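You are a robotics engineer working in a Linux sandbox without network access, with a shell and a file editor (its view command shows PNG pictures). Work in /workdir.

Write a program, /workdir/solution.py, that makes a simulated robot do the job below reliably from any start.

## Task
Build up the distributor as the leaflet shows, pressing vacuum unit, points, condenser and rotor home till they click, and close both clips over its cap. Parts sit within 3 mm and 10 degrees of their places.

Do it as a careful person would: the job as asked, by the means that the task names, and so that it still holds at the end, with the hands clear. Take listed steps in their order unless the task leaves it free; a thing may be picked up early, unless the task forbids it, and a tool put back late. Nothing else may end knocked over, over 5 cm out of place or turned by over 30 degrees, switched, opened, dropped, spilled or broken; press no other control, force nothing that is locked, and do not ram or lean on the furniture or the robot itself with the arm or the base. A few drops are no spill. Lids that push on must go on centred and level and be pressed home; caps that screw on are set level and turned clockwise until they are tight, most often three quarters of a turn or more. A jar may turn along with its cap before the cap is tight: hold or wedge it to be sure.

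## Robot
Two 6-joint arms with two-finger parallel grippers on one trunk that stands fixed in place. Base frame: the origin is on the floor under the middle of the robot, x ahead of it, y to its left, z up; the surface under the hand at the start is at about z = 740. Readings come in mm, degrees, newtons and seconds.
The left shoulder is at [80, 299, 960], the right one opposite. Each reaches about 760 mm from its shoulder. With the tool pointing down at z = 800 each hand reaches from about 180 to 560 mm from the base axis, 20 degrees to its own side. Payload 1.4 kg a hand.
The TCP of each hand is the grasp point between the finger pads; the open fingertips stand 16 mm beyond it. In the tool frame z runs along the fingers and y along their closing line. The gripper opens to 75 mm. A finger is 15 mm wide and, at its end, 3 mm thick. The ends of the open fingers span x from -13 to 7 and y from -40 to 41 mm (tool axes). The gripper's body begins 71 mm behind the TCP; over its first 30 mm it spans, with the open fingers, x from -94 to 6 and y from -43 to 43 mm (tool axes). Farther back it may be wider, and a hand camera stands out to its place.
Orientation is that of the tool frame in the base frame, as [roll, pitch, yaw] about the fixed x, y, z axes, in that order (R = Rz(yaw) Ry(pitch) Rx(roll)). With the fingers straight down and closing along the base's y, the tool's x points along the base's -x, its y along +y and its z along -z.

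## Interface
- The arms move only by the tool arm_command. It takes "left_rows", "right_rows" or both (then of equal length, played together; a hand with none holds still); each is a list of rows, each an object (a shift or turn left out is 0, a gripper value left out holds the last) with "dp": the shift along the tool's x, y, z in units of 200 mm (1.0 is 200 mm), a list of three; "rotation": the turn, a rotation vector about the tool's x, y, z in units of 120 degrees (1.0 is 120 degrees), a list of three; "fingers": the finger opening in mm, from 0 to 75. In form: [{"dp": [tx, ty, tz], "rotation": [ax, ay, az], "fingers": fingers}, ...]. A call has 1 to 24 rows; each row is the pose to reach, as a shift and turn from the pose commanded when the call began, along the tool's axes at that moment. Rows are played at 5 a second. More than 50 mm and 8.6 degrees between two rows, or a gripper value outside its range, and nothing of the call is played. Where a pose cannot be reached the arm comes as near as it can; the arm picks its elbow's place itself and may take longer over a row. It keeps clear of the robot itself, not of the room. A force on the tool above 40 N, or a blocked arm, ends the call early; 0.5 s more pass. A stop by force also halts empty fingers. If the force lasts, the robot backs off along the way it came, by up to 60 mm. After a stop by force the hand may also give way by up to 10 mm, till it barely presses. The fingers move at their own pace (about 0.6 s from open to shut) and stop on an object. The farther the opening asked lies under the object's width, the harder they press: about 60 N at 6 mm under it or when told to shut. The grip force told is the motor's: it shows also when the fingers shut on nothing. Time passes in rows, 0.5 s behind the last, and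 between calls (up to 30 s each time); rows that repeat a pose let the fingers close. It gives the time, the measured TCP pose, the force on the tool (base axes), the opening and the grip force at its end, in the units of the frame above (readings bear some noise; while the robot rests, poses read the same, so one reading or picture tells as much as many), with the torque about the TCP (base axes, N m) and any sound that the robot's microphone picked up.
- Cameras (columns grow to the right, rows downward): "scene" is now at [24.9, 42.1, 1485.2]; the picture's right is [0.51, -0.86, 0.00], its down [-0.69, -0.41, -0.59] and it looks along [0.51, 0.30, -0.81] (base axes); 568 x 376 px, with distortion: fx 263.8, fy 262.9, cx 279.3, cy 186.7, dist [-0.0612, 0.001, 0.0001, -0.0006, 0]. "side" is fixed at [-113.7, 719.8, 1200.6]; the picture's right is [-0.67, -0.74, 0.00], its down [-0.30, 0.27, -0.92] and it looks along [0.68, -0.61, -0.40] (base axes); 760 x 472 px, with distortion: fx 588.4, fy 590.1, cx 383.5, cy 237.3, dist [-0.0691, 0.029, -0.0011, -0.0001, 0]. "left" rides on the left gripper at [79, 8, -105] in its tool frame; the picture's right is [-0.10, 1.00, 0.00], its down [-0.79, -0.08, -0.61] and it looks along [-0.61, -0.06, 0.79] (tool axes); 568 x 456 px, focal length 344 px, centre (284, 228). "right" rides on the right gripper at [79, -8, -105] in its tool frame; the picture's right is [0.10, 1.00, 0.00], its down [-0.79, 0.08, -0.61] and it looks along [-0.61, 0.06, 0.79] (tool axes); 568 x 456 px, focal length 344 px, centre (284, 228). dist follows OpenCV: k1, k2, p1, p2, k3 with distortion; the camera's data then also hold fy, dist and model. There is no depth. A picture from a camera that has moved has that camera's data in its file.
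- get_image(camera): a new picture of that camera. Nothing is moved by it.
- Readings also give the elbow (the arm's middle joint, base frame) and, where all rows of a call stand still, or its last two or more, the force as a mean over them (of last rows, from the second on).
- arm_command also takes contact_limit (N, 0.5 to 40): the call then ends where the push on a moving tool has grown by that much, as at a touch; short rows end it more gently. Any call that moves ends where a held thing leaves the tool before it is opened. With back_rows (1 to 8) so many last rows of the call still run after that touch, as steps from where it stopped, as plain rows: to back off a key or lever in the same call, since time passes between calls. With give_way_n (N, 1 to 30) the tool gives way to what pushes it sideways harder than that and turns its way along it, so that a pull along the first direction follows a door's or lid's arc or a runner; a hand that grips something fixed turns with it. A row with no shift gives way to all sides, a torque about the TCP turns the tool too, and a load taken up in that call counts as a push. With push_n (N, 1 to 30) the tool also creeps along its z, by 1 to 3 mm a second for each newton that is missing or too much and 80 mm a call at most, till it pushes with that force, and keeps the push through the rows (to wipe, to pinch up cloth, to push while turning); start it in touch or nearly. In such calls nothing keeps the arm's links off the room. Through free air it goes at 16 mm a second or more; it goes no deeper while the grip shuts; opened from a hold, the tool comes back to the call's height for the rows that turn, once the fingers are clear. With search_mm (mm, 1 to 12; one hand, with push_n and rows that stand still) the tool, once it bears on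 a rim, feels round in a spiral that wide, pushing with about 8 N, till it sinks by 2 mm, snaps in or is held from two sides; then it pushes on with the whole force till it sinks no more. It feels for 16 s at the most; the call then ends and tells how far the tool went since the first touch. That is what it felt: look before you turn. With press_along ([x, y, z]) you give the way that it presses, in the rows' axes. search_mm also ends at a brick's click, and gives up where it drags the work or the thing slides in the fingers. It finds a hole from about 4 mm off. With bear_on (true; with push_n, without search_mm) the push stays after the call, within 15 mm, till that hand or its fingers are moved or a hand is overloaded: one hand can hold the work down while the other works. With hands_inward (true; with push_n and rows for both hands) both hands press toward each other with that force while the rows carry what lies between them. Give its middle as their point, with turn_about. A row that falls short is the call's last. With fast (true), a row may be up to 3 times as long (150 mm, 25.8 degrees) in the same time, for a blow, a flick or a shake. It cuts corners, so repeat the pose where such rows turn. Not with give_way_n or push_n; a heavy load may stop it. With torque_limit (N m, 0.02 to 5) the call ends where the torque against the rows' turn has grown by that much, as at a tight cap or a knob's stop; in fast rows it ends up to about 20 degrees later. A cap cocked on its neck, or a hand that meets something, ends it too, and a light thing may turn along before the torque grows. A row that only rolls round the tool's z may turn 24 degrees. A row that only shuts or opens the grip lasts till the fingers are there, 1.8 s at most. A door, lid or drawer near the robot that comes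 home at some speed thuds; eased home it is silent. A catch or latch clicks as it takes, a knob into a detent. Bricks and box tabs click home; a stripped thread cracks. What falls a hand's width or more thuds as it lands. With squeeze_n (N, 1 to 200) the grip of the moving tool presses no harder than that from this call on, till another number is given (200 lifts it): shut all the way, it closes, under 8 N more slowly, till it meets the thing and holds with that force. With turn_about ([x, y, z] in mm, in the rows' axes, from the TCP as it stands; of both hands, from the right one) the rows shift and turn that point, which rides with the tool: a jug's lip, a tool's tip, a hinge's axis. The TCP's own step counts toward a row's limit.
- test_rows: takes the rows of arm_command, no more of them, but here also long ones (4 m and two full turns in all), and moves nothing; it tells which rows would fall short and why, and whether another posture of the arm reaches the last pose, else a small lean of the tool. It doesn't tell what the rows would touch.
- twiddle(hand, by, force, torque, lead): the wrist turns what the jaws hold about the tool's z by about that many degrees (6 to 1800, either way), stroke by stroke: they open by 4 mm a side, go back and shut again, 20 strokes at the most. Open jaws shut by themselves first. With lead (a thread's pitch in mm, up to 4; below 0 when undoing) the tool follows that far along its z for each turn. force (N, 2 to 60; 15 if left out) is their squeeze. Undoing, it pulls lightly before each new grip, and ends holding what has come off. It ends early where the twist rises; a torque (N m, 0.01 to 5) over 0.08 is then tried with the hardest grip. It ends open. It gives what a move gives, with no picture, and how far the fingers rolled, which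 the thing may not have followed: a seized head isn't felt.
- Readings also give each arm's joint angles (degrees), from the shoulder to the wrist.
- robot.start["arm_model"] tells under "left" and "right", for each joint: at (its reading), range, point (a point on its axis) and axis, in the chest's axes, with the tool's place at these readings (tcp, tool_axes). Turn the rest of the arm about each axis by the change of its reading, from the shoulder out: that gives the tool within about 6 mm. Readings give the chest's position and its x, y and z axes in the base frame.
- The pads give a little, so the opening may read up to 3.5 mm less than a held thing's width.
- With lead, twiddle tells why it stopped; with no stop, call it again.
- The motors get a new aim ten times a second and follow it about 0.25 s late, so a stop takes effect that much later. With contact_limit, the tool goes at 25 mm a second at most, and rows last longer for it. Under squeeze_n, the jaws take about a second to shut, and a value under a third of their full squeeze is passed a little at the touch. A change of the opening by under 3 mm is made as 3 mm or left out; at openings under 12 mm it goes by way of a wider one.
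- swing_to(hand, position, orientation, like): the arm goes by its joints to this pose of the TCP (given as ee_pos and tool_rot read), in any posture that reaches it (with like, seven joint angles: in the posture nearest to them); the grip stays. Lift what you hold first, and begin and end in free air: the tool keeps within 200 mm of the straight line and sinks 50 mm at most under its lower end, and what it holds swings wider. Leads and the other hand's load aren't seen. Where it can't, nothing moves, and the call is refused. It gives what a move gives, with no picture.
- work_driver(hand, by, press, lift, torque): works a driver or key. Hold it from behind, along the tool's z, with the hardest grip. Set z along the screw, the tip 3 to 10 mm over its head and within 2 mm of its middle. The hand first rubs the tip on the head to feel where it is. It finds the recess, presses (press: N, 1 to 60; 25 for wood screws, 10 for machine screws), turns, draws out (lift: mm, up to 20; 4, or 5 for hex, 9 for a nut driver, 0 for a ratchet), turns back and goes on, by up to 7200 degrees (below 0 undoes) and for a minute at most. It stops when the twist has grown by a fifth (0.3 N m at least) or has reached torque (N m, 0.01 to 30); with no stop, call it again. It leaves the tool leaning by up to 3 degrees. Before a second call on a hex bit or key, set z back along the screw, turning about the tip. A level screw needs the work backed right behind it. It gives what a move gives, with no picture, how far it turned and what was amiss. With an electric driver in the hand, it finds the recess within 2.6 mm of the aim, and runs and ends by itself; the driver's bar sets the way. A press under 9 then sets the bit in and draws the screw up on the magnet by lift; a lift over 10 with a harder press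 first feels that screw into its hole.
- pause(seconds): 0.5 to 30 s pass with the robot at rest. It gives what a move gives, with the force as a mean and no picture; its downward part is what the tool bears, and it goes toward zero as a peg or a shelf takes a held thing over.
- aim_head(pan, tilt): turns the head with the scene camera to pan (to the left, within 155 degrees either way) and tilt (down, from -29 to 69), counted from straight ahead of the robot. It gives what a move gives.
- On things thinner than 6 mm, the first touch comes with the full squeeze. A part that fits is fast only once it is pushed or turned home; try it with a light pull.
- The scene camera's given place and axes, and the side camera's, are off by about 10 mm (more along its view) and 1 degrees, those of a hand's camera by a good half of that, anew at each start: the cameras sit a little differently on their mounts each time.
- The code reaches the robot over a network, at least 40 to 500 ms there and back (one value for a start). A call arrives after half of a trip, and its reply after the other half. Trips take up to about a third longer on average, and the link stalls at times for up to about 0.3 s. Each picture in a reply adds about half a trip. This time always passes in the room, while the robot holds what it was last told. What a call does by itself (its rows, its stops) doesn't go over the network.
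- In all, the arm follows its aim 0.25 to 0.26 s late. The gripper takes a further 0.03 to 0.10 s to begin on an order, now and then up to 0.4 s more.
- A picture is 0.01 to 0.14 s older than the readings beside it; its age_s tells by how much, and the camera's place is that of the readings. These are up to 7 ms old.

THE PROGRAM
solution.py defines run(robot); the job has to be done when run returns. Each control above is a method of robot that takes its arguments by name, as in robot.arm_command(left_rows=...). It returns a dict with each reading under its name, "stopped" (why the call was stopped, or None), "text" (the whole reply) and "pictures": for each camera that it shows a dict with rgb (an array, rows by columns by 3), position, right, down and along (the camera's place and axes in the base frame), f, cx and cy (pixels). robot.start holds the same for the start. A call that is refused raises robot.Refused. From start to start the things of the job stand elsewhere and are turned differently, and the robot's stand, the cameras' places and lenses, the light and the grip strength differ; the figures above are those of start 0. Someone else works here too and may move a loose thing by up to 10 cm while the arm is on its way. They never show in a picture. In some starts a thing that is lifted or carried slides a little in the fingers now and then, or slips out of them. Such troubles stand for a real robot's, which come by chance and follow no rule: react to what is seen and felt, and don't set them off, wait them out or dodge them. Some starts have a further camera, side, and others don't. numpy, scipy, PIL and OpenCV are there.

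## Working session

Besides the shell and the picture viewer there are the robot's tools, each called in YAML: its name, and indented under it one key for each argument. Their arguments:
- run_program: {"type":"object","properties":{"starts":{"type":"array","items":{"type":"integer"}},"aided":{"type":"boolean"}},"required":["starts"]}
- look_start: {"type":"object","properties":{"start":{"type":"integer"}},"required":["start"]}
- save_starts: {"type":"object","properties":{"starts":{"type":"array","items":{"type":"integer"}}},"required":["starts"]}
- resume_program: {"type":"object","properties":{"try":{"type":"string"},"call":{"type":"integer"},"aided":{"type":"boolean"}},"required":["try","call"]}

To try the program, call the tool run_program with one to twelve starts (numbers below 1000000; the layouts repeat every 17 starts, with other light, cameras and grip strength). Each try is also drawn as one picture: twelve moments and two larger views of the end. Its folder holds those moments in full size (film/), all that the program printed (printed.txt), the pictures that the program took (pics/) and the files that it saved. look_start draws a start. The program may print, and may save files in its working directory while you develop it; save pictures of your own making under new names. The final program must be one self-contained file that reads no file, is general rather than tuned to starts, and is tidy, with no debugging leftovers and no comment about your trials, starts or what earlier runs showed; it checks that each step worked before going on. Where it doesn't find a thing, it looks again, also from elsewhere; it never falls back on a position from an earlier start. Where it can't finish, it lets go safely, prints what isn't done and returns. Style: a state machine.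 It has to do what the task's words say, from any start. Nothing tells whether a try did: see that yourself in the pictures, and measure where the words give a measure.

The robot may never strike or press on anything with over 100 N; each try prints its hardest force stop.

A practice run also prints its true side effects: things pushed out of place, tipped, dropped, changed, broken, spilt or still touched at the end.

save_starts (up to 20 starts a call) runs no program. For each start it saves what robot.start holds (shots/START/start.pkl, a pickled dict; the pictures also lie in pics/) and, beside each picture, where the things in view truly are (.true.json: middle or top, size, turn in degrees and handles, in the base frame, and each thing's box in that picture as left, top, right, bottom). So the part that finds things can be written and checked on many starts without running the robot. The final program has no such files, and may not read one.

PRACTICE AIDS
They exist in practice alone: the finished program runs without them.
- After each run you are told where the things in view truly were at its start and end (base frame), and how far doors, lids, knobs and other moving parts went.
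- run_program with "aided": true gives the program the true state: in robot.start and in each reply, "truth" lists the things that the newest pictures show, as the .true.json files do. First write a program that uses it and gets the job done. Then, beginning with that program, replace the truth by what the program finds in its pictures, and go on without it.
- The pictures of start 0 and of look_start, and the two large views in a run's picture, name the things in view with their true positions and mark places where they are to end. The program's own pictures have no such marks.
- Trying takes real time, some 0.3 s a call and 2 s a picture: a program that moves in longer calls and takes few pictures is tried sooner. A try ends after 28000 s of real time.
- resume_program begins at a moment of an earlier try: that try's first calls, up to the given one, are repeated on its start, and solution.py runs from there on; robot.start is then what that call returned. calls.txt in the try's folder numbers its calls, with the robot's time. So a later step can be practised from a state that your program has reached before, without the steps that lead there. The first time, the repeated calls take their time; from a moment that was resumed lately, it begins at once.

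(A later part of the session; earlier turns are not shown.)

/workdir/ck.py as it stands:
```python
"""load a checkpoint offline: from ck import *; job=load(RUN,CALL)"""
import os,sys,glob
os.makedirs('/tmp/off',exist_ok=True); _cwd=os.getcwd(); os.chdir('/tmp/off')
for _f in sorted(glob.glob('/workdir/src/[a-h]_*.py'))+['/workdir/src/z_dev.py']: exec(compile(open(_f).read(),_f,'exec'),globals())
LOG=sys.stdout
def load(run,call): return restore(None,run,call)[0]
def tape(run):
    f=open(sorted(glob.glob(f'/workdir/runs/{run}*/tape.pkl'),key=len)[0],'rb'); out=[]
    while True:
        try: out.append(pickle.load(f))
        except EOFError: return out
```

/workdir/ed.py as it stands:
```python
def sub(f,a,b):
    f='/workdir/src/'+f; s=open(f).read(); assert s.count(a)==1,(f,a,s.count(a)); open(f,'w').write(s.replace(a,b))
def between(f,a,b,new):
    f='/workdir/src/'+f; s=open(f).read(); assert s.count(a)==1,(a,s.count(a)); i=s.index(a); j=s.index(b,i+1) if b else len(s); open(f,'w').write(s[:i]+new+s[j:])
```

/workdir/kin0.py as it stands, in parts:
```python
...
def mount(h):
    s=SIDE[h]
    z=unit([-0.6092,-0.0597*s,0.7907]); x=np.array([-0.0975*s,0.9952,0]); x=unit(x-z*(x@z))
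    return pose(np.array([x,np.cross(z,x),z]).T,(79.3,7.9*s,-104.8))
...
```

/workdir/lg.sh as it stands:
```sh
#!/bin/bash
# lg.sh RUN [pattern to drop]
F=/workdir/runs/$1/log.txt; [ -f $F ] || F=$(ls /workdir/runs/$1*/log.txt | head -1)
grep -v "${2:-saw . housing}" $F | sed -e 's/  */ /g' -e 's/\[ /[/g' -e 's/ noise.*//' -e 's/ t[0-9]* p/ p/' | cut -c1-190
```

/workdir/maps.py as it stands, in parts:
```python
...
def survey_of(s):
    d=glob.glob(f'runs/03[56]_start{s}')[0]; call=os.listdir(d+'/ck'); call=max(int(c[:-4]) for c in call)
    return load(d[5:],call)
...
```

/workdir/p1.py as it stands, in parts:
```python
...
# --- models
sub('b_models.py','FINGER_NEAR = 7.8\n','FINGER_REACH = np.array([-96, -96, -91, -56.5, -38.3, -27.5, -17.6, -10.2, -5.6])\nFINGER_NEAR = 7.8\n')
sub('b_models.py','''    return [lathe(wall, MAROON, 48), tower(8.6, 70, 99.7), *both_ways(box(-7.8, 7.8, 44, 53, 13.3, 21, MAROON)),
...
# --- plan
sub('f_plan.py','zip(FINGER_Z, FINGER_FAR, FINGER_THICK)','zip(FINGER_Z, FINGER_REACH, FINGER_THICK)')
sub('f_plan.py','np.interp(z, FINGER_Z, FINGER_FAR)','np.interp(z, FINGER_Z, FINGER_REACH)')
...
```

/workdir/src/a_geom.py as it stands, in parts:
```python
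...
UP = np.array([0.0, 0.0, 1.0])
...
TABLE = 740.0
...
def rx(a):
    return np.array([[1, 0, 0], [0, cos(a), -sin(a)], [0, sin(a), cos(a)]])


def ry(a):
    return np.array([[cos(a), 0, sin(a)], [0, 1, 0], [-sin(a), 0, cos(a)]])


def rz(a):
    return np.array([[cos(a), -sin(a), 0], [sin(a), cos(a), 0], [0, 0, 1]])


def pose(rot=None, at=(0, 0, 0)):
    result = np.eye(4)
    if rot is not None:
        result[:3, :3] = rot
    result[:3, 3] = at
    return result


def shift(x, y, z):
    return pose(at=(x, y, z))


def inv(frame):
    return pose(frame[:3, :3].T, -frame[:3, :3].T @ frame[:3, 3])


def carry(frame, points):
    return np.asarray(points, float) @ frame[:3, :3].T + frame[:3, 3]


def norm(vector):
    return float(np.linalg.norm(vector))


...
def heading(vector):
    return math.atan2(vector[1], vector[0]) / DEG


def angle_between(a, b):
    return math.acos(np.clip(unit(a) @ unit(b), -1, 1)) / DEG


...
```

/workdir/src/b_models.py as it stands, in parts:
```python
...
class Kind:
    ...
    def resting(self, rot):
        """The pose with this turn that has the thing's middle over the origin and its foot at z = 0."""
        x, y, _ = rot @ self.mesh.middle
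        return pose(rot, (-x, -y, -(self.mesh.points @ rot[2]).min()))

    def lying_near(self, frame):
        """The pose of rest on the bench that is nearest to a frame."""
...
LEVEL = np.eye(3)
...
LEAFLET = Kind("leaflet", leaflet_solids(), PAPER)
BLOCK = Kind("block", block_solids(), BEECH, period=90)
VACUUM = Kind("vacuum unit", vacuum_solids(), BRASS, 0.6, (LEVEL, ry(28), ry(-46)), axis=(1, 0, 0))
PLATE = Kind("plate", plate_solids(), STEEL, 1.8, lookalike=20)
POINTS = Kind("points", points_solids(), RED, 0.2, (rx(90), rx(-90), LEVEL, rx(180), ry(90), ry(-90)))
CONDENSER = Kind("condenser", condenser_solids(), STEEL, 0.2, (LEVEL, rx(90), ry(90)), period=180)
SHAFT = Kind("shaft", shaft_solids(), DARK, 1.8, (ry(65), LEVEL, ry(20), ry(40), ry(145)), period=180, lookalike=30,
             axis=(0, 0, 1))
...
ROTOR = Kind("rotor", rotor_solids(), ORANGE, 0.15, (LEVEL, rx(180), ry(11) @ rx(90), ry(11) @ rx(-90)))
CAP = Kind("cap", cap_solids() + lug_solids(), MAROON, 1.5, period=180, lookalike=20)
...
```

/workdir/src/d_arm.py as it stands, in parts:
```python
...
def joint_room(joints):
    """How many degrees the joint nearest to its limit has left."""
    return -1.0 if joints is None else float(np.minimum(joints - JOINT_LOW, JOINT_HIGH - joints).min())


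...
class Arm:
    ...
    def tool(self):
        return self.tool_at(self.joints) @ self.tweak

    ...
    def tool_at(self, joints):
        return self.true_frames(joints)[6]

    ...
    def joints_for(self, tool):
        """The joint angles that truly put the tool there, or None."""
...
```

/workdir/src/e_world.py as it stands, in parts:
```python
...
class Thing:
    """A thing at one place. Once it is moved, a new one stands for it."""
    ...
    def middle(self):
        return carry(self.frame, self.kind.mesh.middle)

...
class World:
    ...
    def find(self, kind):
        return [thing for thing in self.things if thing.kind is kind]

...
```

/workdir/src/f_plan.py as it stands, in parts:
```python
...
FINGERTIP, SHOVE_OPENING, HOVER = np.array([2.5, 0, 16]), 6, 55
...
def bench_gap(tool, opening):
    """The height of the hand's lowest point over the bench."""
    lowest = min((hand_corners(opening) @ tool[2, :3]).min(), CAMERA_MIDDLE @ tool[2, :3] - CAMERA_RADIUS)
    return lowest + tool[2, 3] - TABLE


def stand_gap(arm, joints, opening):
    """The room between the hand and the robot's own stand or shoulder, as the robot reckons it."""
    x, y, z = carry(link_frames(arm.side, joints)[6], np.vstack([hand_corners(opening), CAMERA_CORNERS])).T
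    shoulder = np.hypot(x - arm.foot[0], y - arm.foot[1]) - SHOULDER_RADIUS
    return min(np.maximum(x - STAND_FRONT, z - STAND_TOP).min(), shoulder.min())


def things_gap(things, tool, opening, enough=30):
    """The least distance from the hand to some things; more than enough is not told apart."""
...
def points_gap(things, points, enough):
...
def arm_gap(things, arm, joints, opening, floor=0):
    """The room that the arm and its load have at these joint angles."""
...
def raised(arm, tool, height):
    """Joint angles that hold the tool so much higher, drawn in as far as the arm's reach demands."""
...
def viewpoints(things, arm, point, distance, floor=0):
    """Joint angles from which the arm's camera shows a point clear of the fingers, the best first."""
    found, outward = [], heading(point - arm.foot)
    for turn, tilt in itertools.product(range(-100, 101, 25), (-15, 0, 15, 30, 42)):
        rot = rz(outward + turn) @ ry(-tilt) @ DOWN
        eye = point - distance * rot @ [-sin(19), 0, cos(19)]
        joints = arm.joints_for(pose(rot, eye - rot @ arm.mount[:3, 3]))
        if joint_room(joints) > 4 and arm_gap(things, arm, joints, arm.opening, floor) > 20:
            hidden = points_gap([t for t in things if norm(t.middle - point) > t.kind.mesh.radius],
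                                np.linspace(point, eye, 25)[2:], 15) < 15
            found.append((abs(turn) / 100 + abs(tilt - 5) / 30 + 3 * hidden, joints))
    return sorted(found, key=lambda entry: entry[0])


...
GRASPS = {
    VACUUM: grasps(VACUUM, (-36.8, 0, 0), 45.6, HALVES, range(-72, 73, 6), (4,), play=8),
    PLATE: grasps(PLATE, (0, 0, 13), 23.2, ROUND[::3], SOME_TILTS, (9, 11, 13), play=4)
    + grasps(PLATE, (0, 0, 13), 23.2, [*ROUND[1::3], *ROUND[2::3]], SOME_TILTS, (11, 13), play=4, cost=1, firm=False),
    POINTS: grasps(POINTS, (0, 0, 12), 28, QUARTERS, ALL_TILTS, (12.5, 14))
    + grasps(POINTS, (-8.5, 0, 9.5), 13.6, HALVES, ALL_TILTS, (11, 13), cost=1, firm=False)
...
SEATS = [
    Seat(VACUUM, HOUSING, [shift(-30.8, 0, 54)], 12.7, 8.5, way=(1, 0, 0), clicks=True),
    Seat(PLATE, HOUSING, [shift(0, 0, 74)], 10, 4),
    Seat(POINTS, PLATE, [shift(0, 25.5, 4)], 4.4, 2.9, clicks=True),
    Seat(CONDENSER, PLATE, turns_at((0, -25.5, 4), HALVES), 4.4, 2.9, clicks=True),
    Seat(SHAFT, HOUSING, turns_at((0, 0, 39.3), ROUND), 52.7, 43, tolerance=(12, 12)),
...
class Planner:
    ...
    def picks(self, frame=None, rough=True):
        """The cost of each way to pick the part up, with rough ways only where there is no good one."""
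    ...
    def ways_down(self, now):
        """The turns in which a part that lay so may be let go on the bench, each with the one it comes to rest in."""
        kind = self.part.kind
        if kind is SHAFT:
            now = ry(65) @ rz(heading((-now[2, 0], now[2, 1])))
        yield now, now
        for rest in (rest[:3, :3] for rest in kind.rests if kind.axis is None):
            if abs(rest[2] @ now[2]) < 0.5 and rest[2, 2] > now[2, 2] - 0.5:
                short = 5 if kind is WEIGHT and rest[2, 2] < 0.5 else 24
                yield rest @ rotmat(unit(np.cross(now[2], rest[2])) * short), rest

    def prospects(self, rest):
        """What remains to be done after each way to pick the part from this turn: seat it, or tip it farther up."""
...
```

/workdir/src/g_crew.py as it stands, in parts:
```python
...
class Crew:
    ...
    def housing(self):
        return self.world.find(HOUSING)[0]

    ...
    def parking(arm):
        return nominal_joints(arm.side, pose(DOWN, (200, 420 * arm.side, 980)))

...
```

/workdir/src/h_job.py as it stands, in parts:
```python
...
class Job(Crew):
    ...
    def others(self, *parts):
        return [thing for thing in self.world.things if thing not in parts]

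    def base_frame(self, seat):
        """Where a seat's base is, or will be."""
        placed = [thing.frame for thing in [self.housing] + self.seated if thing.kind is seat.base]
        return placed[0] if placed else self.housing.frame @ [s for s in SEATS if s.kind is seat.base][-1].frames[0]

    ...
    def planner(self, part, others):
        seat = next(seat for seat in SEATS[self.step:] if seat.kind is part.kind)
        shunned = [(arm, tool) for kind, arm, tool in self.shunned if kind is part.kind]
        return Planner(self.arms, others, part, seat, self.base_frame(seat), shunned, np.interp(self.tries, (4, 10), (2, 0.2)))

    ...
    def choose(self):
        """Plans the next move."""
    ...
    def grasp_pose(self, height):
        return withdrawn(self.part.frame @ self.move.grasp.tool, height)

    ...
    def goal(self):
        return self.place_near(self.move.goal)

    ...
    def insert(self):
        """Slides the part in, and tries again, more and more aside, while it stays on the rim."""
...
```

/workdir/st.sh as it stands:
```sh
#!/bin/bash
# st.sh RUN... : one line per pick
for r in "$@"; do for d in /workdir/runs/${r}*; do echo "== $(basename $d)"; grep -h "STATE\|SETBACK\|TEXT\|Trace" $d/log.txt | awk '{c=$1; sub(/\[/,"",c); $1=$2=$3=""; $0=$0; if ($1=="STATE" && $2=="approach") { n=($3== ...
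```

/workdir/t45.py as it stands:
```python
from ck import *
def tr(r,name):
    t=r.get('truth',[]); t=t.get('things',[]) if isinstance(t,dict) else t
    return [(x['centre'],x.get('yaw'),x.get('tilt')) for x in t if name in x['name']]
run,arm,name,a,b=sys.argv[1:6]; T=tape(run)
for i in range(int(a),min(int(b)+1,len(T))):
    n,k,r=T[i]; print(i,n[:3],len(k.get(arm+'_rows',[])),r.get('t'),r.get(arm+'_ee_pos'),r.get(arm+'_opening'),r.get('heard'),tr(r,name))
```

run_program:
  starts: [38,42,47]
  aided: true

```text
start 38: the program ran to its end; ended at 744 s after 394 calls; force stops 0; side effects: none; picture: runs/047_start38/film.png
truly, at the start (base frame, mm): breaker plate middle [256.0, 61.0, 749.0], turned 56.0 degrees; distributor shaft middle [355.0, -79.0, 762.0], turned 32.0 degrees; advance weight middle [384.0, -300.0, 744.0], turned 70.0 degrees; advance weight middle [406.0, -226.0, 744.0], turned -147.0 degrees; distributor cap middle [649.0, -316.0, 790.0], turned 119.0 degrees; vacuum unit middle [395.0, 190.0, 763.0], turned -72.0 degrees; breaker points middle [419.0, 285.0, 747.0], turned 0.0 degrees; condenser middle [521.0, 125.0, 748.0], turned 48.0 degrees; rotor middle [343.0, 54.0, 749.0], turned -88.0 degrees; left spring clip middle [463.0, 107.0, 812.0], turned to 75.0 degrees (shut 0.0, open 75.0); right spring clip middle [463.0, -56.0, 812.0], turned to 75.0 degrees (shut 0.0, open 75.0); distributor leaflet middle [682.0, 48.0, 873.0], turned -85.0 degrees
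truly, at the end (base frame, mm): breaker plate middle [256.0, 61.0, 749.0], turned 56.0 degrees; distributor shaft middle [355.0, -79.0, 762.0], turned 32.0 degrees; advance weight middle [384.0, -300.0, 744.0], turned 70.0 degrees; advance weight middle [406.0, -226.0, 744.0], turned -147.0 degrees; distributor cap middle [649.0, -316.0, 790.0], turned 119.0 degrees; vacuum unit middle [367.0, 172.0, 767.0], turned -54.0 degrees; breaker points middle [419.0, 285.0, 747.0], turned 0.0 degrees; condenser middle [521.0, 125.0, 748.0], turned 48.0 degrees; rotor middle [343.0, 54.0, 749.0], turned -88.0 degrees; jerky middle [358.0, 580.0, 750.0], turned 0.0 degrees; brass thrust washer middle [348.0, -585.0, 744.0], turned -90.0 degrees; zinc anode middle [348.0, -660.0, 747.0], turned -90.0 degrees; smoked cheese middle [513.0, 580.0, 751.0], turned 0.0 degrees; green gift box left front ear middle [310.0, 754.0, 741.0], turned to -0.0 degrees (shut 90.0, open 0.0); green gift box inner wall middle [423.0, 694.0, 741.0], turned to -0.0 degrees (shut 90.0, open 0.0); new propeller middle [473.0, -650.0, 757.0], turned -90.0 degrees
truly, parts that move: left spring clip turns from 0 (shut) to 75 (open) degrees: 75 at the start, 75 to 75 on the way, 75 at the end; right spring clip turns from 0 (shut) to 75 (open) degrees: 75 at the start, 75 to 75 on the way, 75 at the end; green gift box left front ear turns from 90 (shut) to 0 (open) degrees: -0 at the start, -0 to -0 on the way, -0 at the end; green gift box inner wall turns from 90 (shut) to 0 (open) degrees: -0 at the start, -0 to -0 on the way, -0 at the end
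Setback: practice drop
Not done: vacuum unit, plate, points, condenser, shaft, weight, weight, rotor, cap, clip, clip
step 0 calls 394 pics 94 cpu 55

start 42: the program ran to its end; ended at 1244 s after 437 calls; force stops 0; side effects: none; picture: runs/047_start42/film.png
truly, at the start (base frame, mm): breaker plate middle [483.0, 243.0, 749.0], turned -45.0 degrees; distributor shaft middle [368.0, -78.0, 763.0], turned -125.0 degrees; advance weight middle [525.0, 6.0, 744.0], turned 177.0 degrees; advance weight middle [238.0, -88.0, 744.0], turned -144.0 degrees; distributor cap middle [337.0, -260.0, 790.0], turned -148.0 degrees; vacuum unit middle [283.0, 139.0, 763.0], turned -67.0 degrees; breaker points middle [327.0, 246.0, 747.0], turned -44.0 degrees; condenser middle [426.0, 469.0, 748.0], turned -103.0 degrees; rotor middle [526.0, -152.0, 749.0], turned 150.0 degrees; left spring clip middle [413.0, 156.0, 812.0], turned to 75.0 degrees (shut 0.0, open 75.0); right spring clip middle [413.0, -6.0, 812.0], turned to 75.0 degrees (shut 0.0, open 75.0); distributor leaflet middle [677.0, 75.0, 873.0], turned -90.0 degrees
truly, at the end (base frame, mm): breaker plate middle [409.0, 74.0, 823.0], turned -88.0 degrees; distributor shaft middle [368.0, -78.0, 763.0], turned -125.0 degrees; advance weight middle [525.0, 6.0, 744.0], turned 177.0 degrees; advance weight middle [238.0, -88.0, 744.0], turned -144.0 degrees; distributor cap middle [337.0, -260.0, 790.0], turned -148.0 degrees; vacuum unit middle [351.0, 75.0, 794.0], turned -90.0 degrees; breaker points middle [412.0, 100.0, 826.0], turned -88.0 degrees; condenser middle [335.0, 489.0, 749.0], turned 21.0 degrees; rotor middle [526.0, -152.0, 749.0], turned 150.0 degrees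; brass thrust washer middle [298.0, -535.0, 744.0], turned -90.0 degrees; zinc anode middle [298.0, -610.0, 747.0], turned -90.0 degrees; jerky middle [308.0, 630.0, 750.0], turned 0.0 degrees; new propeller middle [423.0, -600.0, 757.0], turned -90.0 degrees; left spring clip middle [413.0, 156.0, 812.0], turned to 75.0 degrees (shut 0.0, open 75.0); smoked cheese middle [463.0, 630.0, 751.0], turned 0.0 degrees; green gift box inner wall middle [373.0, 744.0, 741.0], turned to -0.0 degrees (shut 90.0, open 0.0)
truly, parts that move: left spring clip turns from 0 (shut) to 75 (open) degrees: 75 at the start, 75 to 75 on the way, 75 at the end; right spring clip turns from 0 (shut) to 75 (open) degrees: 75 at the start, 75 to 75 on the way, 75 at the end; green gift box inner wall turns from 90 (shut) to 0 (open) degrees: -0 at the start, -0 to -0 on the way, -0 at the end; green gift box wall top turns from 90 (shut) to 0 (open) degrees: -0 at the start, -0 to -0 on the way, -0 at the end; green gift box right front ear turns from 90 (shut) to 0 (open) degrees: -0 at the start, -0 to -0 on the way, -0 at the end; green gift box front wall turns from 90 (shut) to 0 (open) degrees: -0 at the start, -0 to -0 on the way, -0 at the end; green gift box left front ear turns from 90 (shut) to 0 (open) degrees: -0 at the start, -0 to -0 on the way, -0 at the end
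Setback: practice drop
Setback: practice drop
Setback: practice drop
Setback: practice drop
Setback: the left arm finds no route
Setback: the condenser was not found
Setback: the condenser was not found
Setback: the condenser was not found
Not done: condenser, shaft, weight, weight, rotor, cap, clip, clip
step 3 calls 437 pics 122 cpu 165

start 47: the program ran to its end; ended at 485 s after 188 calls; force stops 0; side effects: distributor vacuum on the floor; picture: runs/047_start47/film.png
truly, at the start (base frame, mm): breaker plate middle [545.0, 322.0, 749.0], turned 30.0 degrees; distributor shaft middle [407.0, -120.0, 762.0], turned 155.0 degrees; advance weight middle [519.0, -211.0, 744.0], turned -27.0 degrees; advance weight middle [544.0, 154.0, 744.0], turned -102.0 degrees; distributor cap middle [326.0, 33.0, 790.0], turned -175.0 degrees; vacuum unit middle [334.0, 169.0, 763.0], turned -80.0 degrees; breaker points middle [531.0, -4.0, 747.0], turned 124.0 degrees; condenser middle [378.0, 389.0, 748.0], turned 130.0 degrees; rotor middle [446.0, -291.0, 749.0], turned 40.0 degrees; left spring clip middle [463.0, 157.0, 812.0], turned to 75.0 degrees (shut 0.0, open 75.0); right spring clip middle [463.0, -6.0, 812.0], turned to 75.0 degrees (shut 0.0, open 75.0)
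truly, at the end (base frame, mm): breaker plate middle [545.0, 322.0, 749.0], turned 30.0 degrees; distributor shaft middle [407.0, -120.0, 762.0], turned 155.0 degrees; advance weight middle [519.0, -211.0, 744.0], turned -27.0 degrees; advance weight middle [544.0, 154.0, 744.0], turned -102.0 degrees; distributor cap middle [294.0, 295.0, 790.0], turned 125.0 degrees; vacuum unit middle [-2123.0, -920.0, 23.0], turned 66.0 degrees; breaker points middle [531.0, -4.0, 747.0], turned 124.0 degrees; condenser middle [378.0, 389.0, 748.0], turned 130.0 degrees; rotor middle [446.0, -291.0, 749.0], turned 40.0 degrees; brass thrust washer middle [348.0, -535.0, 744.0], turned -90.0 degrees; zinc anode middle [348.0, -610.0, 747.0], turned -90.0 degrees; jerky middle [358.0, 630.0, 750.0], turned 0.0 degrees; new propeller middle [473.0, -600.0, 757.0], turned -90.0 degrees; left spring clip middle [463.0, 157.0, 812.0], turned to 75.0 degrees (shut 0.0, open 75.0); smoked cheese middle [513.0, 630.0, 751.0], turned 0.0 degrees
truly, parts that move: left spring clip turns from 0 (shut) to 75 (open) degrees: 75 at the start, 75 to 75 on the way, 75 at the end; right spring clip turns from 0 (shut) to 75 (open) degrees: 75 at the start, 75 to 75 on the way, 75 at the end; green gift box inner wall turns from 90 (shut) to 0 (open) degrees: -0 at the start, -0 to -0 on the way, -0 at the end
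Setback: practice drop
Setback: the vacuum unit was not found
Setback: the vacuum unit was not found
Setback: the vacuum unit was not found
Not done: vacuum unit, plate, points, condenser, shaft, weight, weight, rotor, cap, clip, clip
step 0 calls 188 pics 63 cpu 40
```

```bash
cd /workdir && f(){ ./lg.sh $1 'glide' | awk -v a=$2 -v b=$3 '{c=substr($1,2)+0; if (c>=a && c<=b) print}' | grep -v "saw . \(housing\|plate\|cap\)" | cut -c1-170; echo; }; f 047_start38 45 125; python3 t45.py 047_start38 left vacuum 55 110 | grep get | cut -c1-150; ./st.sh 047_start42 | cut -c1-200
```

```text
[45 p14] held vacuum unit 0.41 0.71 1.00 vs prior [-0.32 -0.11 -1.06 -0.49 -0.02 0.11] open 44.4
[45 p14] STATE convey 
[47 p14] DROPPED vacuum unit [408.48 188.56 898.09]
[47 p14] SETBACK convey practice drop
[47 p14] STATE recover 
[49 p14] STATE choose 
[49 p14] STATE seek 
[52 p15] saw l vacuum unit 0.44 0.70 1.00 at [406.7 189.19 765.53] miss [-1.48 -0. -1.11 5.53 -0. -0. ]
[52 p15] STATE choose 
[52 p15] STATE approach vacuum unit left tilt -1/-1 w45.6 cost 31.7 final False firm True shoved False from [406.7 189.19 765.53] to [384.36 182.25 791.8 ]
[54 p16] saw l vacuum unit 0.38 0.64 1.00 at [407.36 190.94 765.43] miss [-0.18 -0. -0.15 2.39 0. -0. ]
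[54 p16] STATE grip 
[56 p17] saw l vacuum unit 0.42 0.57 1.00 at [407.21 191.19 765.54] miss [-0.15 0.66 0.06 0.75 0.52 -0.1 ]
[63 p18] held vacuum unit 0.44 0.64 1.00 vs prior [0.6 0.12 -0.92 0.82 -1. 1.18] open 44.2
[63 p18] STATE convey 
[63 p18] STATE set_down vacuum unit left tilt -5/-5 w45.6 cost 31.8 final False firm True shoved False from [407.21 191.19 765.54] to [385.46 182.77 790.04]
[65 p19] held vacuum unit 0.41 0.64 1.00 vs prior [0.72 0.19 -0.81 0.32 0.22 0.8 ] open 44.2
[69 p19] STATE choose 
[69 p19] STATE approach vacuum unit left tilt 3/3 w45.6 cost 31.7 final False firm True shoved False from [370.45 169.74 765.51] to [363.97 150.95 790.04]
[71 p20] saw l vacuum unit 0.42 0.66 1.00 at [370.82 169.57 766.92] miss [0.13 0. 0.09 -1.04 0. 0. ]
[71 p20] STATE grip 
[73 p21] saw l vacuum unit 0.41 0.66 1.00 at [370.85 169.76 766.83] miss [0.16 0.24 -0.68 -3.7 0.76 -0.23]
[79 p22] held vacuum unit 0.45 0.70 1.00 vs prior [-0.44 0.07 -0.79 0.86 0.26 0.71] open 44.2
[79 p22] STATE convey 
[79 p22] STATE set_down vacuum unit left tilt 6/6 w45.6 cost 31.8 final False firm True shoved False from [370.85 169.76 766.83] to [376.17 187.22 792.25]
[81 p23] held vacuum unit 0.47 0.66 1.00 vs prior [-0.49 -0.01 -0.72 -0.4 -0.07 -0.79] open 44.2
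[85 p23] STATE choose 
[85 p23] STATE approach vacuum unit left tilt 0/0 w45.6 cost 31.7 final False firm True shoved False from [370.45 169.74 766.56] to [366.66 187.73 792.25]
[88 p24] saw l vacuum unit 0.48 0.56 1.00 at [369.24 164.62 763.16] miss [-3.66 -0. -2.51 3.15 0. -0. ]
[88 p24] STATE choose 
[88 p24] STATE approach vacuum unit left tilt -2/-2 w45.6 cost 31.7 final False firm True shoved False from [369.24 164.62 763.16] to [367.88 187.23 793.2 ]
[90 p25] saw l vacuum unit 0.47 0.56 1.00 at [369.52 164.69 762.7 ] miss [-4.23 -0. -2.9 -1.27 -0. 0. ]
[90 p25] STATE grip 
[92 p26] saw l vacuum unit 0.47 0.52 1.00 at [369.88 164.84 763.82] miss [1.86 -0.1 0.61 1.41 0.16 -0.03]
[98 p27] held vacuum unit 0.43 0.65 1.00 vs prior [0.65 -0.09 -3. -0.22 -0.43 -0.51] open 44.8
[98 p27] STATE convey 
[98 p27] STATE set_down vacuum unit left tilt -2/-2 w45.6 cost 31.7 final False firm True shoved False from [369.88 164.84 763.82] to [356.68 158.61 793.16]
[101 p28] held vacuum unit 0.44 0.61 1.00 vs prior [0.44 0.31 -3.26 0.91 -1.02 -2.85] open 44.8
[105 p28] STATE choose 
[105 p28] STATE approach vacuum unit left tilt -2/-2 w45.6 cost 31.7 final False firm True shoved False from [370.45 169.74 767. ] to [364.09 153.21 793.16]
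[107 p29] saw l vacuum unit 0.45 0.63 1.00 at [369.74 168.44 769.15] miss [2.46 -0. 1.81 0.39 0. -0. ]
[107 p29] STATE grip 
[109 p30] saw l vacuum unit 0.46 0.54 1.00 at [369.61 168.28 769.28] miss [0.51 -0.45 -0.34 -2.67 -0.03 -0.41]
[116 p31] held vacuum unit 0.47 0.71 1.00 vs prior [-0.95 0.23 0.09 -0.56 0.86 1.27] open 44.4
[116 p31] STATE convey 
[116 p31] STATE set_down vacuum unit left tilt 1/1 w45.6 cost 31.7 final False firm True shoved False from [369.61 168.28 769.28] to [363.45 152.57 792.03]
[118 p32] held vacuum unit 0.44 0.62 1.00 vs prior [-1.03 0.56 0.51 -1.46 0.94 1.36] open 44.4
[122 p32] STATE choose 
[122 p32] STATE approach vacuum unit left tilt 0/0 w45.6 cost 31.7 final False firm True shoved False from [370.45 169.74 766.46] to [372.97 151.37 792.03]
[125 p33] saw l vacuum unit 0.41 0.68 1.00 at [371.94 168.41 768.43] miss [1.38 0. 0.96 0.29 0. 0. ]
[125 p33] STATE grip 

56 get 0 None None None None [([404.0, 189.0, 767.0], -103.0, 144)]
63 get 0 None None None None [([403.0, 190.0, 807.0], -103.0, 145)]
65 get 0 None None None None [([368.0, 168.0, 790.0], -72.0, 143)]
71 get 0 None None None None [([369.0, 168.0, 767.0], -72.0, 144)]
73 get 0 None None None None [([369.0, 168.0, 767.0], -72.0, 144)]
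79 get 0 None None None None [([367.0, 170.0, 807.0], -73.0, 144)]
81 get 0 None None None None [([368.0, 169.0, 792.0], -42.0, 145)]
88 get 0 None None None None [([368.0, 168.0, 767.0], -43.0, 144)]
90 get 0 None None None None [([368.0, 168.0, 767.0], -43.0, 144)]
92 get 0 None None None None [([368.0, 168.0, 767.0], -43.0, 144)]
98 get 0 None None None None [([365.0, 170.0, 807.0], -44.0, 144)]
101 get 0 None None None None [([367.0, 168.0, 792.0], 106.0, 144)]
107 get 0 None None None None [([367.0, 166.0, 767.0], 103.0, 144)]
109 get 0 None None None None [([367.0, 166.0, 767.0], 103.0, 144)]
== 047_start42
start 
33 vacuum l 0/0:set_down 
50 vacuum l 23/24:THUD <65:  practice drop> seek 
71 vacuum l 25/24:insert press * 
106 plate l 0/0:insert bed_in 
139 points l 27/-39:
142 points l 27/-39:set_down 
161 points l 0/0:THUD <173:  practice drop> seek 
177 points l -18/48:set_down 
197 points r 18/18:insert press * 
230 condenser l 0/0:
236 condenser l 0/0:THUD <251:  practice drop> seek 
257 condenser l -36/30:set_down 
276 condenser l 0/0:<289:  practice drop> seek <321:  the left arm finds no route> seek <359:  the condenser was not found> seek <395:  the condenser was not found> seek <435:  the condenser was not f
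```

```bash
cd /workdir && python3 t45.py 047_start42 left condenser 250 330 | grep get | cut -c1-150; ./lg.sh 047_start42 'glide\|saw . housing\|saw . plate' | awk '{c=substr($1,2)+0; if (c>=286 && c<=324) print}' | cut -c1-150; cat g2.py | head -30
```

```text
255 get 0 None None None None [([311.0, 437.0, 748.0], 117.0, 90)]
257 get 0 None None None None [([311.0, 437.0, 748.0], 117.0, 90)]
259 get 0 None None None None [([311.0, 437.0, 748.0], 117.0, 90)]
261 get 0 None None None None [([311.0, 437.0, 748.0], 117.0, 90)]
270 get 0 None None None None [([312.0, 439.0, 788.0], -85.0, 90)]
272 get 0 None None None None [([319.0, 446.0, 775.0], -61.0, 24)]
279 get 0 None None None None [([319.0, 449.0, 748.0], -60.0, 0)]
281 get 0 None None None None [([319.0, 449.0, 748.0], -60.0, 0)]
287 get 0 None None None None [([318.0, 449.0, 789.0], -60.0, 0)]
294 get 0 None None None None [([335.0, 489.0, 749.0], 21.0, 180)]
296 get 0 None None None None [([335.0, 489.0, 749.0], 21.0, 180)]
298 get 0 None None None None [([335.0, 489.0, 749.0], 21.0, 180)]
300 get 0 None None None None [([335.0, 489.0, 749.0], 21.0, 180)]
302 get 0 None None None None [([335.0, 489.0, 749.0], 21.0, 180)]
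306 get 0 None None None None [([335.0, 489.0, 749.0], 21.0, 180)]
308 get 0 None None None None [([335.0, 489.0, 749.0], 21.0, 180)]
310 get 0 None None None None [([335.0, 489.0, 749.0], 21.0, 180)]
312 get 0 None None None None [([335.0, 489.0, 749.0], 21.0, 180)]
316 get 0 None None None None [([335.0, 489.0, 749.0], 21.0, 180)]
318 get 0 None None None None [([335.0, 489.0, 749.0], 21.0, 180)]
321 get 0 None None None None [([335.0, 489.0, 749.0], 21.0, 180)]
324 get 0 None None None None [([335.0, 489.0, 749.0], 21.0, 180)]
326 get 0 None None None None [([335.0, 489.0, 749.0], 21.0, 180)]
328 get 0 None None None None [([335.0, 489.0, 749.0], 21.0, 180)]
330 get 0 None None None None [([335.0, 489.0, 749.0], 21.0, 180)]
[287 p68] held condenser 0.52 0.53 0.98 vs prior [0.56 -0.18 -0.5 -0.07 -0.05 0.58] open 23.0
[287 p68] STATE convey 
[289 p68] DROPPED condenser [280.5 476.44 856.73]
[289 p68] SETBACK convey practice drop
[289 p68] STATE recover 
[291 p68] STATE choose 
[291 p68] STATE seek 
[302 p73] saw l cap 0.47 0.84 0.27 at [333.79 -264.74 789.8 ] miss [0.61 1.52 0.1 0.07 0.01 -0.04]
[306 p74] saw r cap 0.47 0.69 1.00 at [333.98 -263.22 789.93] miss [1.6 -1.21 0.09 0.14 -0.1 0.34]
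[316 p78] saw l cap 0.52 0.80 1.00 at [333.87 -263.22 789.97] miss [-0.11 0.72 0.17 0.1 0.01 0.07]
[318 p79] saw l cap 0.47 0.85 0.43 at [333.81 -263.18 789.96] miss [0.81 1.32 0.18 0.11 -0.06 -0.06]
[321 p80] SETBACK seek the left arm finds no route
[321 p80] STATE recover 
[322 p80] STATE choose 
[322 p80] STATE seek 
# g2.py RUN [pic nos] : whole pictures with the recorded fits
from g1 import *
run=sys.argv[1]; nos=eval(sys.argv[2]); P=pics(run); F=fits(run); out=[]
for n in nos:
    pic=Picture(P[n]); im=np.ascontiguousarray(P[n]['rgb'][:,:,::-1]).copy()
    for d in F:
        if d['pic']==n and len(sys.argv)<4:
            for p in Outline(pic,mesh_of(d['kind']),d['frame'],[(mesh_of(k),f) for k,f in d['others']],4).pixels: cv2.circle(im,tuple(np.round(p*8).astype(int)),6,(0,0,255) if d['label']=='not' else (0,255,0),-1,cv2.LINE_AA,3)
    cv2.putText(im,f"p{n}",(2,14),0,.5,(0,255,255),1); out.append(im)
cv2.imwrite('v/a.png',tile(out,3 if len(out)!=4 else 2))
```

```bash
cd /workdir && cat > /tmp/q.py <<'E'
import sys; sys.path.insert(0,'/workdir')
from ck import *
job=load('047_start42',321); arm=job.working; print(arm.name,arm.joints,arm.tool[:3,3],job.parking(arm),arm.opening)
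T=job.world.things
for s in np.linspace(0,1,9):
    q=arm.joints*(1-s)+job.parking(arm)*s; print(q.round(0),arm.tool_at(q)[:3,3].round(0),round(arm_gap(T,arm,q,arm.opening),1),round(stand_gap(arm,q,arm.opening),1))
E
python3 /tmp/q.py
```

```text
left [-43.52 -33.55 131.71  79.39  89.    69.1 ] [167.57 343.14 965.48] [-33.11 -11.48 114.88  76.6   90.   -33.11] 35.9
[-44. -34. 132.  79.  89.  69.] [168. 343. 965.] 23.5 27.5
[-42. -31. 130.  79.  89.  56.] [166. 345. 969.] 22.7 26.7
[-41. -28. 128.  79.  89.  44.] [165. 350. 973.] 25.5 29.5
[-40. -25. 125.  78.  89.  31.] [165. 356. 976.] -0.1 3.9
[-38. -23. 123.  78.  90.  18.] [166. 365. 978.] -25.9 -21.9
[-37. -20. 121.  78.  90.   5.] [169. 376. 980.] -23.1 -19.1
[-36. -17. 119.  77.  90.  -8.] [174. 388. 982.] -13.4 -9.4
[-34. -14. 117.  77.  90. -20.] [182. 401. 983.] 6.9 10.9
[-33. -11. 115.  77.  90. -33.] [193. 414. 983.] 30 46.2
```

```bash
cd /workdir && cat > /tmp/e.py <<'E'
import sys; sys.path.insert(0,'/workdir')
from ed import *
sub('b_models.py','(LEVEL, rx(90), ry(90)), period=180)','(LEVEL, rx(90), ry(90), rx(180)), period=180)')
sub('b_models.py','(LEVEL, ry(28), ry(-46))','(LEVEL, ry(28), ry(-52))')
sub('f_plan.py','''        joints = arm.joints_for(pose(rot, eye - rot @ arm.mount[:3, 3]))
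        if joint_room(joints) > 4 and arm_gap(things, arm, joints, arm.opening, floor) > 20:
''','''        place = eye - rot @ arm.mount[:3, 3]
        joints = arm.joints_for(pose(rot, place)) if norm((place - arm.foot)[:2]) > 175 else None
        if joint_room(joints) > 4 and arm_gap(things, arm, joints, arm.opening, floor) > 20:
''')
sub('f_plan.py','''        if kind is SHAFT:
            now = ry(65) @ rz(heading((-now[2, 0], now[2, 1])))
''','''        if kind.axis is not None:
            now = LEVEL if kind is VACUUM else ry(65) @ rz(heading((-now[2, 0], now[2, 1])))
''')
E
python3 /tmp/e.py; cat sim.py
```

```text
from maps import *
def finished(job):
    w=job.world
    for t in job.loose: w.things.remove(t)
    for i,seat in enumerate(SEATS):
        if i!=4: t=Thing(seat.kind,job.base_frame(seat)@seat.frames[0]); w.things.append(t); job.seated.append(t)
    job.step=len(SEATS)
def clips(job):
    out=[]
    for side in (1,-1):
        try: a,rot=job.plan_clip(side)
        except Setback: out.append('clip NONE'); continue
        z=-rot[:,2]; way=job.clip_way(side,rot); J=a.joints_for(way[-1]); st=a.strain(-25*side*job.housing.frame[:3,1],carry(way[-1],FINGERTIP),J)
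        sw=heading(z)-90; ln=angle_between(z,UP); roll=heading((inv(pose(rz(sw)@rx(-ln)))[:3,:3]@rot@DOWN)[:,0])
        out.append(f'clip{a.name[0].upper()} sw{sw:.0f} ln{ln:.0f} roll{roll:.0f} ramp{math.degrees(math.asin((FINGER_FACES@rot[2]).max())):.0f} strain{np.abs(st).max():.0f} room{joint_room(J+st):.0f}')
    return out
if __name__=='__main__':
  only=sys.argv[1]=='clips'
  for s in map(int,sys.argv[1+only:]):
    job=survey_of(s); w=job.world; out=[]; T=time.time()
    if only: finished(job)
    while True:
        job.oriented=w.find(CAP)[0] if w.find(CAP) else None
        try: st=job.choose().__name__
        except Setback as e: out.append(f'FAIL {e}'); break
        if st=='close_clip': out+=clips(job) if only else []; break
        if st!='approach': out.append(st); break
        m=job.move; part=m.part
        tl=lambda F:f"{angle_between((F@m.grasp.tool)[:3,2],-UP)*np.sign((F@m.grasp.tool)[2,0]*-1):.0f}"
        room=things_gap(job.others(part),part.frame@m.grasp.tool,m.grasp.opening)
        out.append(f"{part.kind.name[:4]}:{m.arm.name[0].upper()}{tl(part.frame)}/{tl(m.goal)}"+('' if m.grasp in GRASPS[part.kind] else '*')+(f'r{room:.0f}' if room<6 else '')+(f'({m.cost:.0f})' if m.final else f'SHOVE{(inv(job.housing.frame)@m.goal-inv(job.housing.frame)@part.frame)[:2,3].round()}' if m.shoved else '>')+('' if raised(m.arm,job.grasp_pose(24),HOVER-24) is not None else 'NOHOVER'))
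        w.things.remove(part); part=Thing(part.kind,m.goal if m.final else part.kind.lying_near(m.goal)); w.things.append(part)
        if m.final:
            job.step+=1; job.tries=0
            if job.step!=5: job.seated.append(part)
        if job.tries>7: out.append('LOOP'); break
    print(s,f'{time.time()-T:.0f}s',' '.join(out),flush=True)
```

```bash
cd /workdir && cat > mc.py <<'E'
"""mc.py N SEED KIND...: dropped parts at random places and rests, ideal execution"""
from maps import *
import random
N,seed=int(sys.argv[1]),int(sys.argv[2])
def setup(kind,n):
    rnd=random.Random(seed*1000+n); s=rnd.randrange(17); job=survey_of(s); w=job.world
    step=[i for i,x in enumerate(SEATS) if x.kind is kind and not x.turned_in][-1]
    for i,seat in enumerate(SEATS[:step]):
        if i!=4:
            w.things.remove([t for t in job.loose if t.kind is seat.kind][0]); t=Thing(seat.kind,job.base_frame(seat)@seat.frames[0]); w.things.append(t); job.seated.append(t)
    job.step=step; old=[t for t in job.loose if t.kind is kind][0]; w.things.remove(old); ri=n%len(kind.rests)
    job.unhemmed=list(job.loose)
    while True:
        a=rnd.random(); c=old.middle*a+job.housing.middle*(1-a)+[rnd.gauss(0,55),rnd.gauss(0,55),0]
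        F=pose(rz(rnd.uniform(0,360)),(c[0],c[1],TABLE))@kind.rests[ri]; L=carry(inv(w.find(LEAFLET)[0].frame),c)
        if c[0]>225 and (L[0]<-10 or abs(L[1])>220) and points_gap(w.things,carry(F,kind.cloud),20)>1.5: break
    w.things.append(Thing(kind,F)); return job,s,ri,F,step
if __name__=='__main__':
  for name in sys.argv[3:]:
    kind=[k for k in GRASPS if k.name.startswith(name)][0]; good=0
    for n in range(N):
        job,s,ri,F,step=setup(kind,n); w=job.world; out=[]; T=time.time(); ok=False
        while True:
            job.oriented=w.find(CAP)[0] if w.find(CAP) else None
            try: st=job.choose().__name__
            except Setback as e: out.append(f'FAIL {e}'); break
            m=job.move; part=m.part
            tl=lambda F:f"{angle_between((F@m.grasp.tool)[:3,2],-UP)*np.sign((F@m.grasp.tool)[2,0]*-1):.0f}"
            room=things_gap(job.others(part),part.frame@m.grasp.tool,m.grasp.opening)
            out.append(f"{part.kind.name[:4]}:{m.arm.name[0].upper()}{tl(part.frame)}/{tl(m.goal)}"+('' if m.grasp in GRASPS[part.kind] else '*')+(f'r{room:.0f}' if room<6 else '')+(f'({m.cost:.0f})' if m.final else f'SHOVE{(inv(job.housing.frame)@m.goal-inv(job.housing.frame)@part.frame)[:2,3].round()}' if m.shoved else '>')+('' if raised(m.arm,job.grasp_pose(24),HOVER-24) is not None else 'NOHOVER'))
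            if m.final: ok=True; break
            w.things.remove(part); new=Thing(part.kind,part.kind.lying_near(m.goal)); w.things.append(new)
            if part.kind is not kind: job.unhemmed.append(new)
            if job.tries>7: out.append('LOOP'); break
        good+=ok
        if not ok or len(out)>4 or 'SHOVE' in str(out) or 'NOHOVER' in str(out): print(name,n,'layout',s,'rest',ri,'at',(inv(job.housing.frame)@F)[:2,3].round(),f'{time.time()-T:.0f}s',' '.join(out),flush=True)
    print(name,good,'of',N,flush=True)
E
export OMP_NUM_THREADS=1; (timeout 560 python3 mc.py 24 1 vac cond rotor > /tmp/m1.txt 2>&1 &  timeout 560 python3 mc.py 24 1 points weight shaft > /tmp/m2.txt 2>&1; wait); cat /tmp/m1.txt /tmp/m2.txt | cut -c1-230
```

```text
vac 2 layout 16 rest 2 at [-62. 114.] 3s vacu:L20/20*r6SHOVE[ 0. 38.] vacu:L10/-42> vacu:L24/24(2)
vac 9 layout 5 rest 0 at [57.  3.] 6s FAIL no way was found to seat the vacuum unit
vac 11 layout 11 rest 2 at [-113.   60.] 2s vacu:L-32/-32*r6SHOVE[-59.  34.] vacu:L-10/42> vacu:L24/24(2)
vac 23 of 24
cond 24 of 24
rotor 1 layout 1 rest 1 at [-57.  98.] 4s roto:L-9/-9> roto:L0/0> roto:L0/0> roto:L0/0> roto:L0/0> roto:L0/0> roto:L0/0> roto:L0/0> LOOP
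rotor 5 layout 15 rest 1 at [ -11. -140.] 4s roto:R18/18> roto:L0/0> roto:L0/0> roto:L-0/-0> roto:L-0/-0> roto:L-0/-0> roto:L0/0> roto:L0/0> LOOP
rotor 9 layout 5 rest 1 at [101.  -5.] 4s FAIL no way was found to seat the rotor
rotor 10 layout 7 rest 2 at [113. -79.] 4s FAIL no way was found to seat the rotor
rotor 13 layout 15 rest 1 at [   4. -245.] 5s cap:R-0/-0> roto:R18/18> roto:L9/9> roto:L-0/-0> roto:L-0/-0> roto:L-0/-0> roto:L-0/-0> roto:L-0/-0> LOOP
rotor 17 layout 15 rest 1 at [ -33. -167.] 4s roto:L-9/-9> roto:L-0/-0> roto:L-0/-0> roto:L-0/-0> roto:L0/0> roto:L0/0> roto:L-0/-0> roto:L-0/-0> LOOP
rotor 21 layout 16 rest 1 at [-197.  -87.] 3s roto:L-0/-0> roto:L-0/-0> roto:L-0/-0> roto:L-0/-0> roto:L-0/-0> roto:L-0/-0> roto:L-0/-0> roto:L-0/-0> LOOP
rotor 17 of 24
points 9 layout 5 rest 3 at [89. -2.] 11s FAIL no way was found to seat the points
points 15 layout 3 rest 3 at [202. 199.] 6s FAIL no way was found to seat the points
points 18 layout 12 rest 0 at [56. 12.] 17s roto:R-10/-10> poin:R0/0*r4> poin:R0/0> poin:R0/0> poin:R0/0> poin:R0/0> poin:R0/0> poin:R0/0> LOOP
points 23 layout 15 rest 5 at [ 8. 88.] 6s poin:L-37/-37*r5> poin:L36/-30> poin:L0/0> poin:L27/-39> poin:L0/-0(0)
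points 21 of 24
weight 1 layout 1 rest 1 at [124. 286.] 4s weig:L36/36> weig:R45/-40> weig:R2/2> weig:L36/-30> weig:L20/20(2)
weight 9 layout 5 rest 1 at [101. -19.] 4s FAIL no way was found to seat the weight
weight 18 layout 12 rest 2 at [-103. -128.] 6s weig:R9/9> weig:R2/2> weig:L2/2> weig:L36/-30> weig:R10/10(3)
weight 23 of 24
shaft 9 layout 5 rest 4 at [117.  -5.] 11s FAIL no way was found to seat the shaft
shaft 23 of 24
```

```bash
cd /workdir && cat > /tmp/q.py <<'E'
import sys; sys.path.insert(0,'/workdir'); sys.argv=['',24,1]
from mc import *
job,s,ri,F,step=setup(ROTOR,21); part=job.world.things[-1]; P=job.planner(part,job.others(part)); picks=P.picks()
def tl(F,g): T=F@g.tool; return round(angle_between(T[:3,2],-UP)*np.sign(-T[2,0])), round(T[2,1],2)
print([(a.name[0],g.width,tl(F,g),round(c,1)) for (a,g),c in picks.items()])
for held,rest in P.ways_down(ROTOR.lying_near(F)[:3,:3]):
    pr=P.prospects(rest); goal=shift(350,200,TABLE)@ROTOR.resting(held); print(held[2],rest[2],len(pr),[(tl(goal,g),round(bench_gap(goal@g.tool,g.opening),1)) for a,g in picks if (goal@g.tool)[2,2]<-0.55])
print([(g.width,g.middle.round(0),round(angle_between(g.tool[:3,2],-UP))) for g in GRASPS[ROTOR] if g.width>30 and abs(g.middle[1])<1][:60])
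E
python3 /tmp/q.py | cut -c1-1500
```

```text
[('l', 41.7, (0, np.float64(0.0)), np.float64(2.0)), ('r', 41.7, (0, np.float64(-0.0)), np.float64(2.0)), ('l', 41.7, (-9, np.float64(0.0)), np.float64(2.0)), ('l', 41.7, (9, np.float64(0.0)), np.float64(2.0)), ('r', 41.7, (9, np.float64(-0.0)), np.float64(2.0)), ('l', 41.7, (18, np.float64(0.0)), np.float64(2.2)), ('r', 41.7, (18, np.float64(-0.0)), np.float64(2.2)), ('r', 41.7, (-9, np.float64(-0.0)), np.float64(2.7)), ('l', 41.7, (0, np.float64(0.0)), np.float64(3.0)), ('l', 41.7, (0, np.float64(-0.0)), np.float64(3.0)), ('r', 41.7, (0, np.float64(-0.0)), np.float64(3.0)), ('l', 41.7, (-9, np.float64(0.0)), np.float64(3.1)), ('l', 41.7, (9, np.float64(0.0)), np.float64(3.1)), ('l', 41.7, (-9, np.float64(-0.0)), np.float64(3.1)), ('l', 41.7, (9, np.float64(-0.0)), np.float64(3.1)), ('r', 41.7, (9, np.float64(-0.0)), np.float64(3.1)), ('r', 41.7, (9, np.float64(0.0)), np.float64(3.1)), ('r', 41.7, (0, np.float64(0.0)), np.float64(3.1)), ('l', 41.7, (18, np.float64(0.0)), np.float64(3.3)), ('l', 41.7, (18, np.float64(-0.0)), np.float64(3.3)), ('r', 41.7, (18, np.float64(-0.0)), np.float64(3.3)), ('r', 41.7, (18, np.float64(0.0)), np.float64(3.3)), ('r', 41.7, (-9, np.float64(-0.0)), np.float64(3.4)), ('r', 41.7, (-9, np.float64(0.0)), np.float64(6.1))]
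[ 0.  0. -1.] [ 0.  0. -1.] 68 [((0, np.float64(0.0)), np.float64(2.9)), ((0, np.float64(-0.0)), np.float64(2.9)), ((-9, np.float64(0.0)), np.float64(1.7)), ((9, np.float64(0.0)), np.float64(2.0)), ((9, np.float64(-0.0)), np.float64(2.0)), ((18, np.float64(0.0)), np.float64(1.3)), ((18, np.float64(-0.0)), np.float64(1.3)), ((-9, np.float64(-0.0)), np.float64(1.7)), ((0, np.float64(0.0)), np.float64(2.9)), ((0, np.float64(-0.0)), np.float64(2.9)), ((0, np.float64(-0.0)), np.float64(2.9)), ((-9, np.float64(0.0)), np.float64(1.7)), ((9, np.float64(0.0)), np.float64(2.0)), ((-9, np.float64(-0.0)), np.float64(1.7)), ((9, np.float64(-0.0)), np.float64(2.0)), ((9, np.float64(-0.0)), np.float64(2.0)), ((9, np.float64(0.0)), np.float64(2.0)), ((0, np.float64(0.0)), np.float64(2.9)), ((18, np.float64(0.0)), np.float64(1.3)), ((18, np.float64(-0.0)), np.float64(1.3)), ((18, np.float64(-0.0)), np.float64(1.3)), ((18, np.float64(0.0)), np.float64(1.3)), ((-9, np.float64(-0.0)), np.float64(1.7)), ((-9, np.float64(0.0)), np.float64(1.7))]
[-0.17  0.9  -0.41] [-0.19  0.98  0.  ] 46 [((-48, np.float64(0.17)), np.float64(-23.1)), ((-50, np.float64(0.34)), np.float64(-29.5)), ((-48, np.float64(0.0)), np.float64(-14.1))]
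[-0.17 -0.9  -0.41] [-0.19 -0.98  0.  ] 46 [((-48, np.float64(-0.17)), np.float64(-23.1)), ((-48, np.float64(-0.0)), np.float64(-14.1)), ((-50, np.float64(-0.34)), np.float64(-29.5))]
[(41.7, array([ 9.,  0., 12.]), 180), (41.7, array([ 9.,  0., 12.]), 180), (41.7, array([ 9.,  0., 12.]), 171), (41.7, array([ 9.,  0., 12.]), 171), (41.7, array([ 9.,  0., 12.]), 162), (41.7, array([ 9.,  0., 12.]), 162), (41.7, array([ 9.,  0., 12.]), 153), (41.7, array([ 9.,  0., 12.]), 153), (41.7, array([ 9.,  0., 12.]), 144), (41.7, array([ 9.,  0., 12.]), 144), (41.7, array([ 9.,  0., 12.]), 135), (41.7, array([ 9.,  0., 12.]), 135), (41.7, array([ 9.,  0., 12.]), 126), (41.7, array([ 9.,  0., 12.]), 126), (41.7, array([ 9.,  0., 12.]), 117), (41.7, array([ 9.,  0., 12.]), 117), (41.7, array([ 9.,  0., 12.]), 108), (41.7, array([ 9.,  0., 12.]), 108), (41.7, array([ 9.,  0., 12.]), 99), (41.7, array([ 9.,  0., 12.]), 99), (41.7, array([ 9.,  0., 12.]), 90), (41.7, array([ 9.,  0., 12.]), 90), (41.7, array([ 9.,  0., 12.]), 81), (41.7, array([ 9.,  0., 12.]), 81), (41.7, array([ 9.,  0., 12.]), 72), (41.7, array([ 9.,  0., 12.]), 72), (41.7, array([ 9.,  0., 12.]), 63), (41.7, array([ 9.,  0., 12.]), 63), (41.7, array([ 9.,  0., 12.]), 54), (41.7, array([ 9.,  0., 12.]), 54), (41.7, array([ 9.,  0., 12.]), 45), (41.7, array([ 9.,  0., 12.]), 45), (41.7, array([ 9.,  0., 12.]), 36), (41.7, array([ 9.,  0., 12.]), 36), (41.7, array([ 9.,  0., 12.]), 27), (41.7, array([ 9.,  0., 12.]), 27), (41.7, array([ 9.,  0., 12.]), 18), (41.7, array([ 9.,  0., 12.]), 18), (41.7, array([ 9.,  0., 12.]), 9), (41.7, array([ 9.,  0., 12.]), 9), (41.7, array([ 9.,  0., 12.]), 0), (41.7, a
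```

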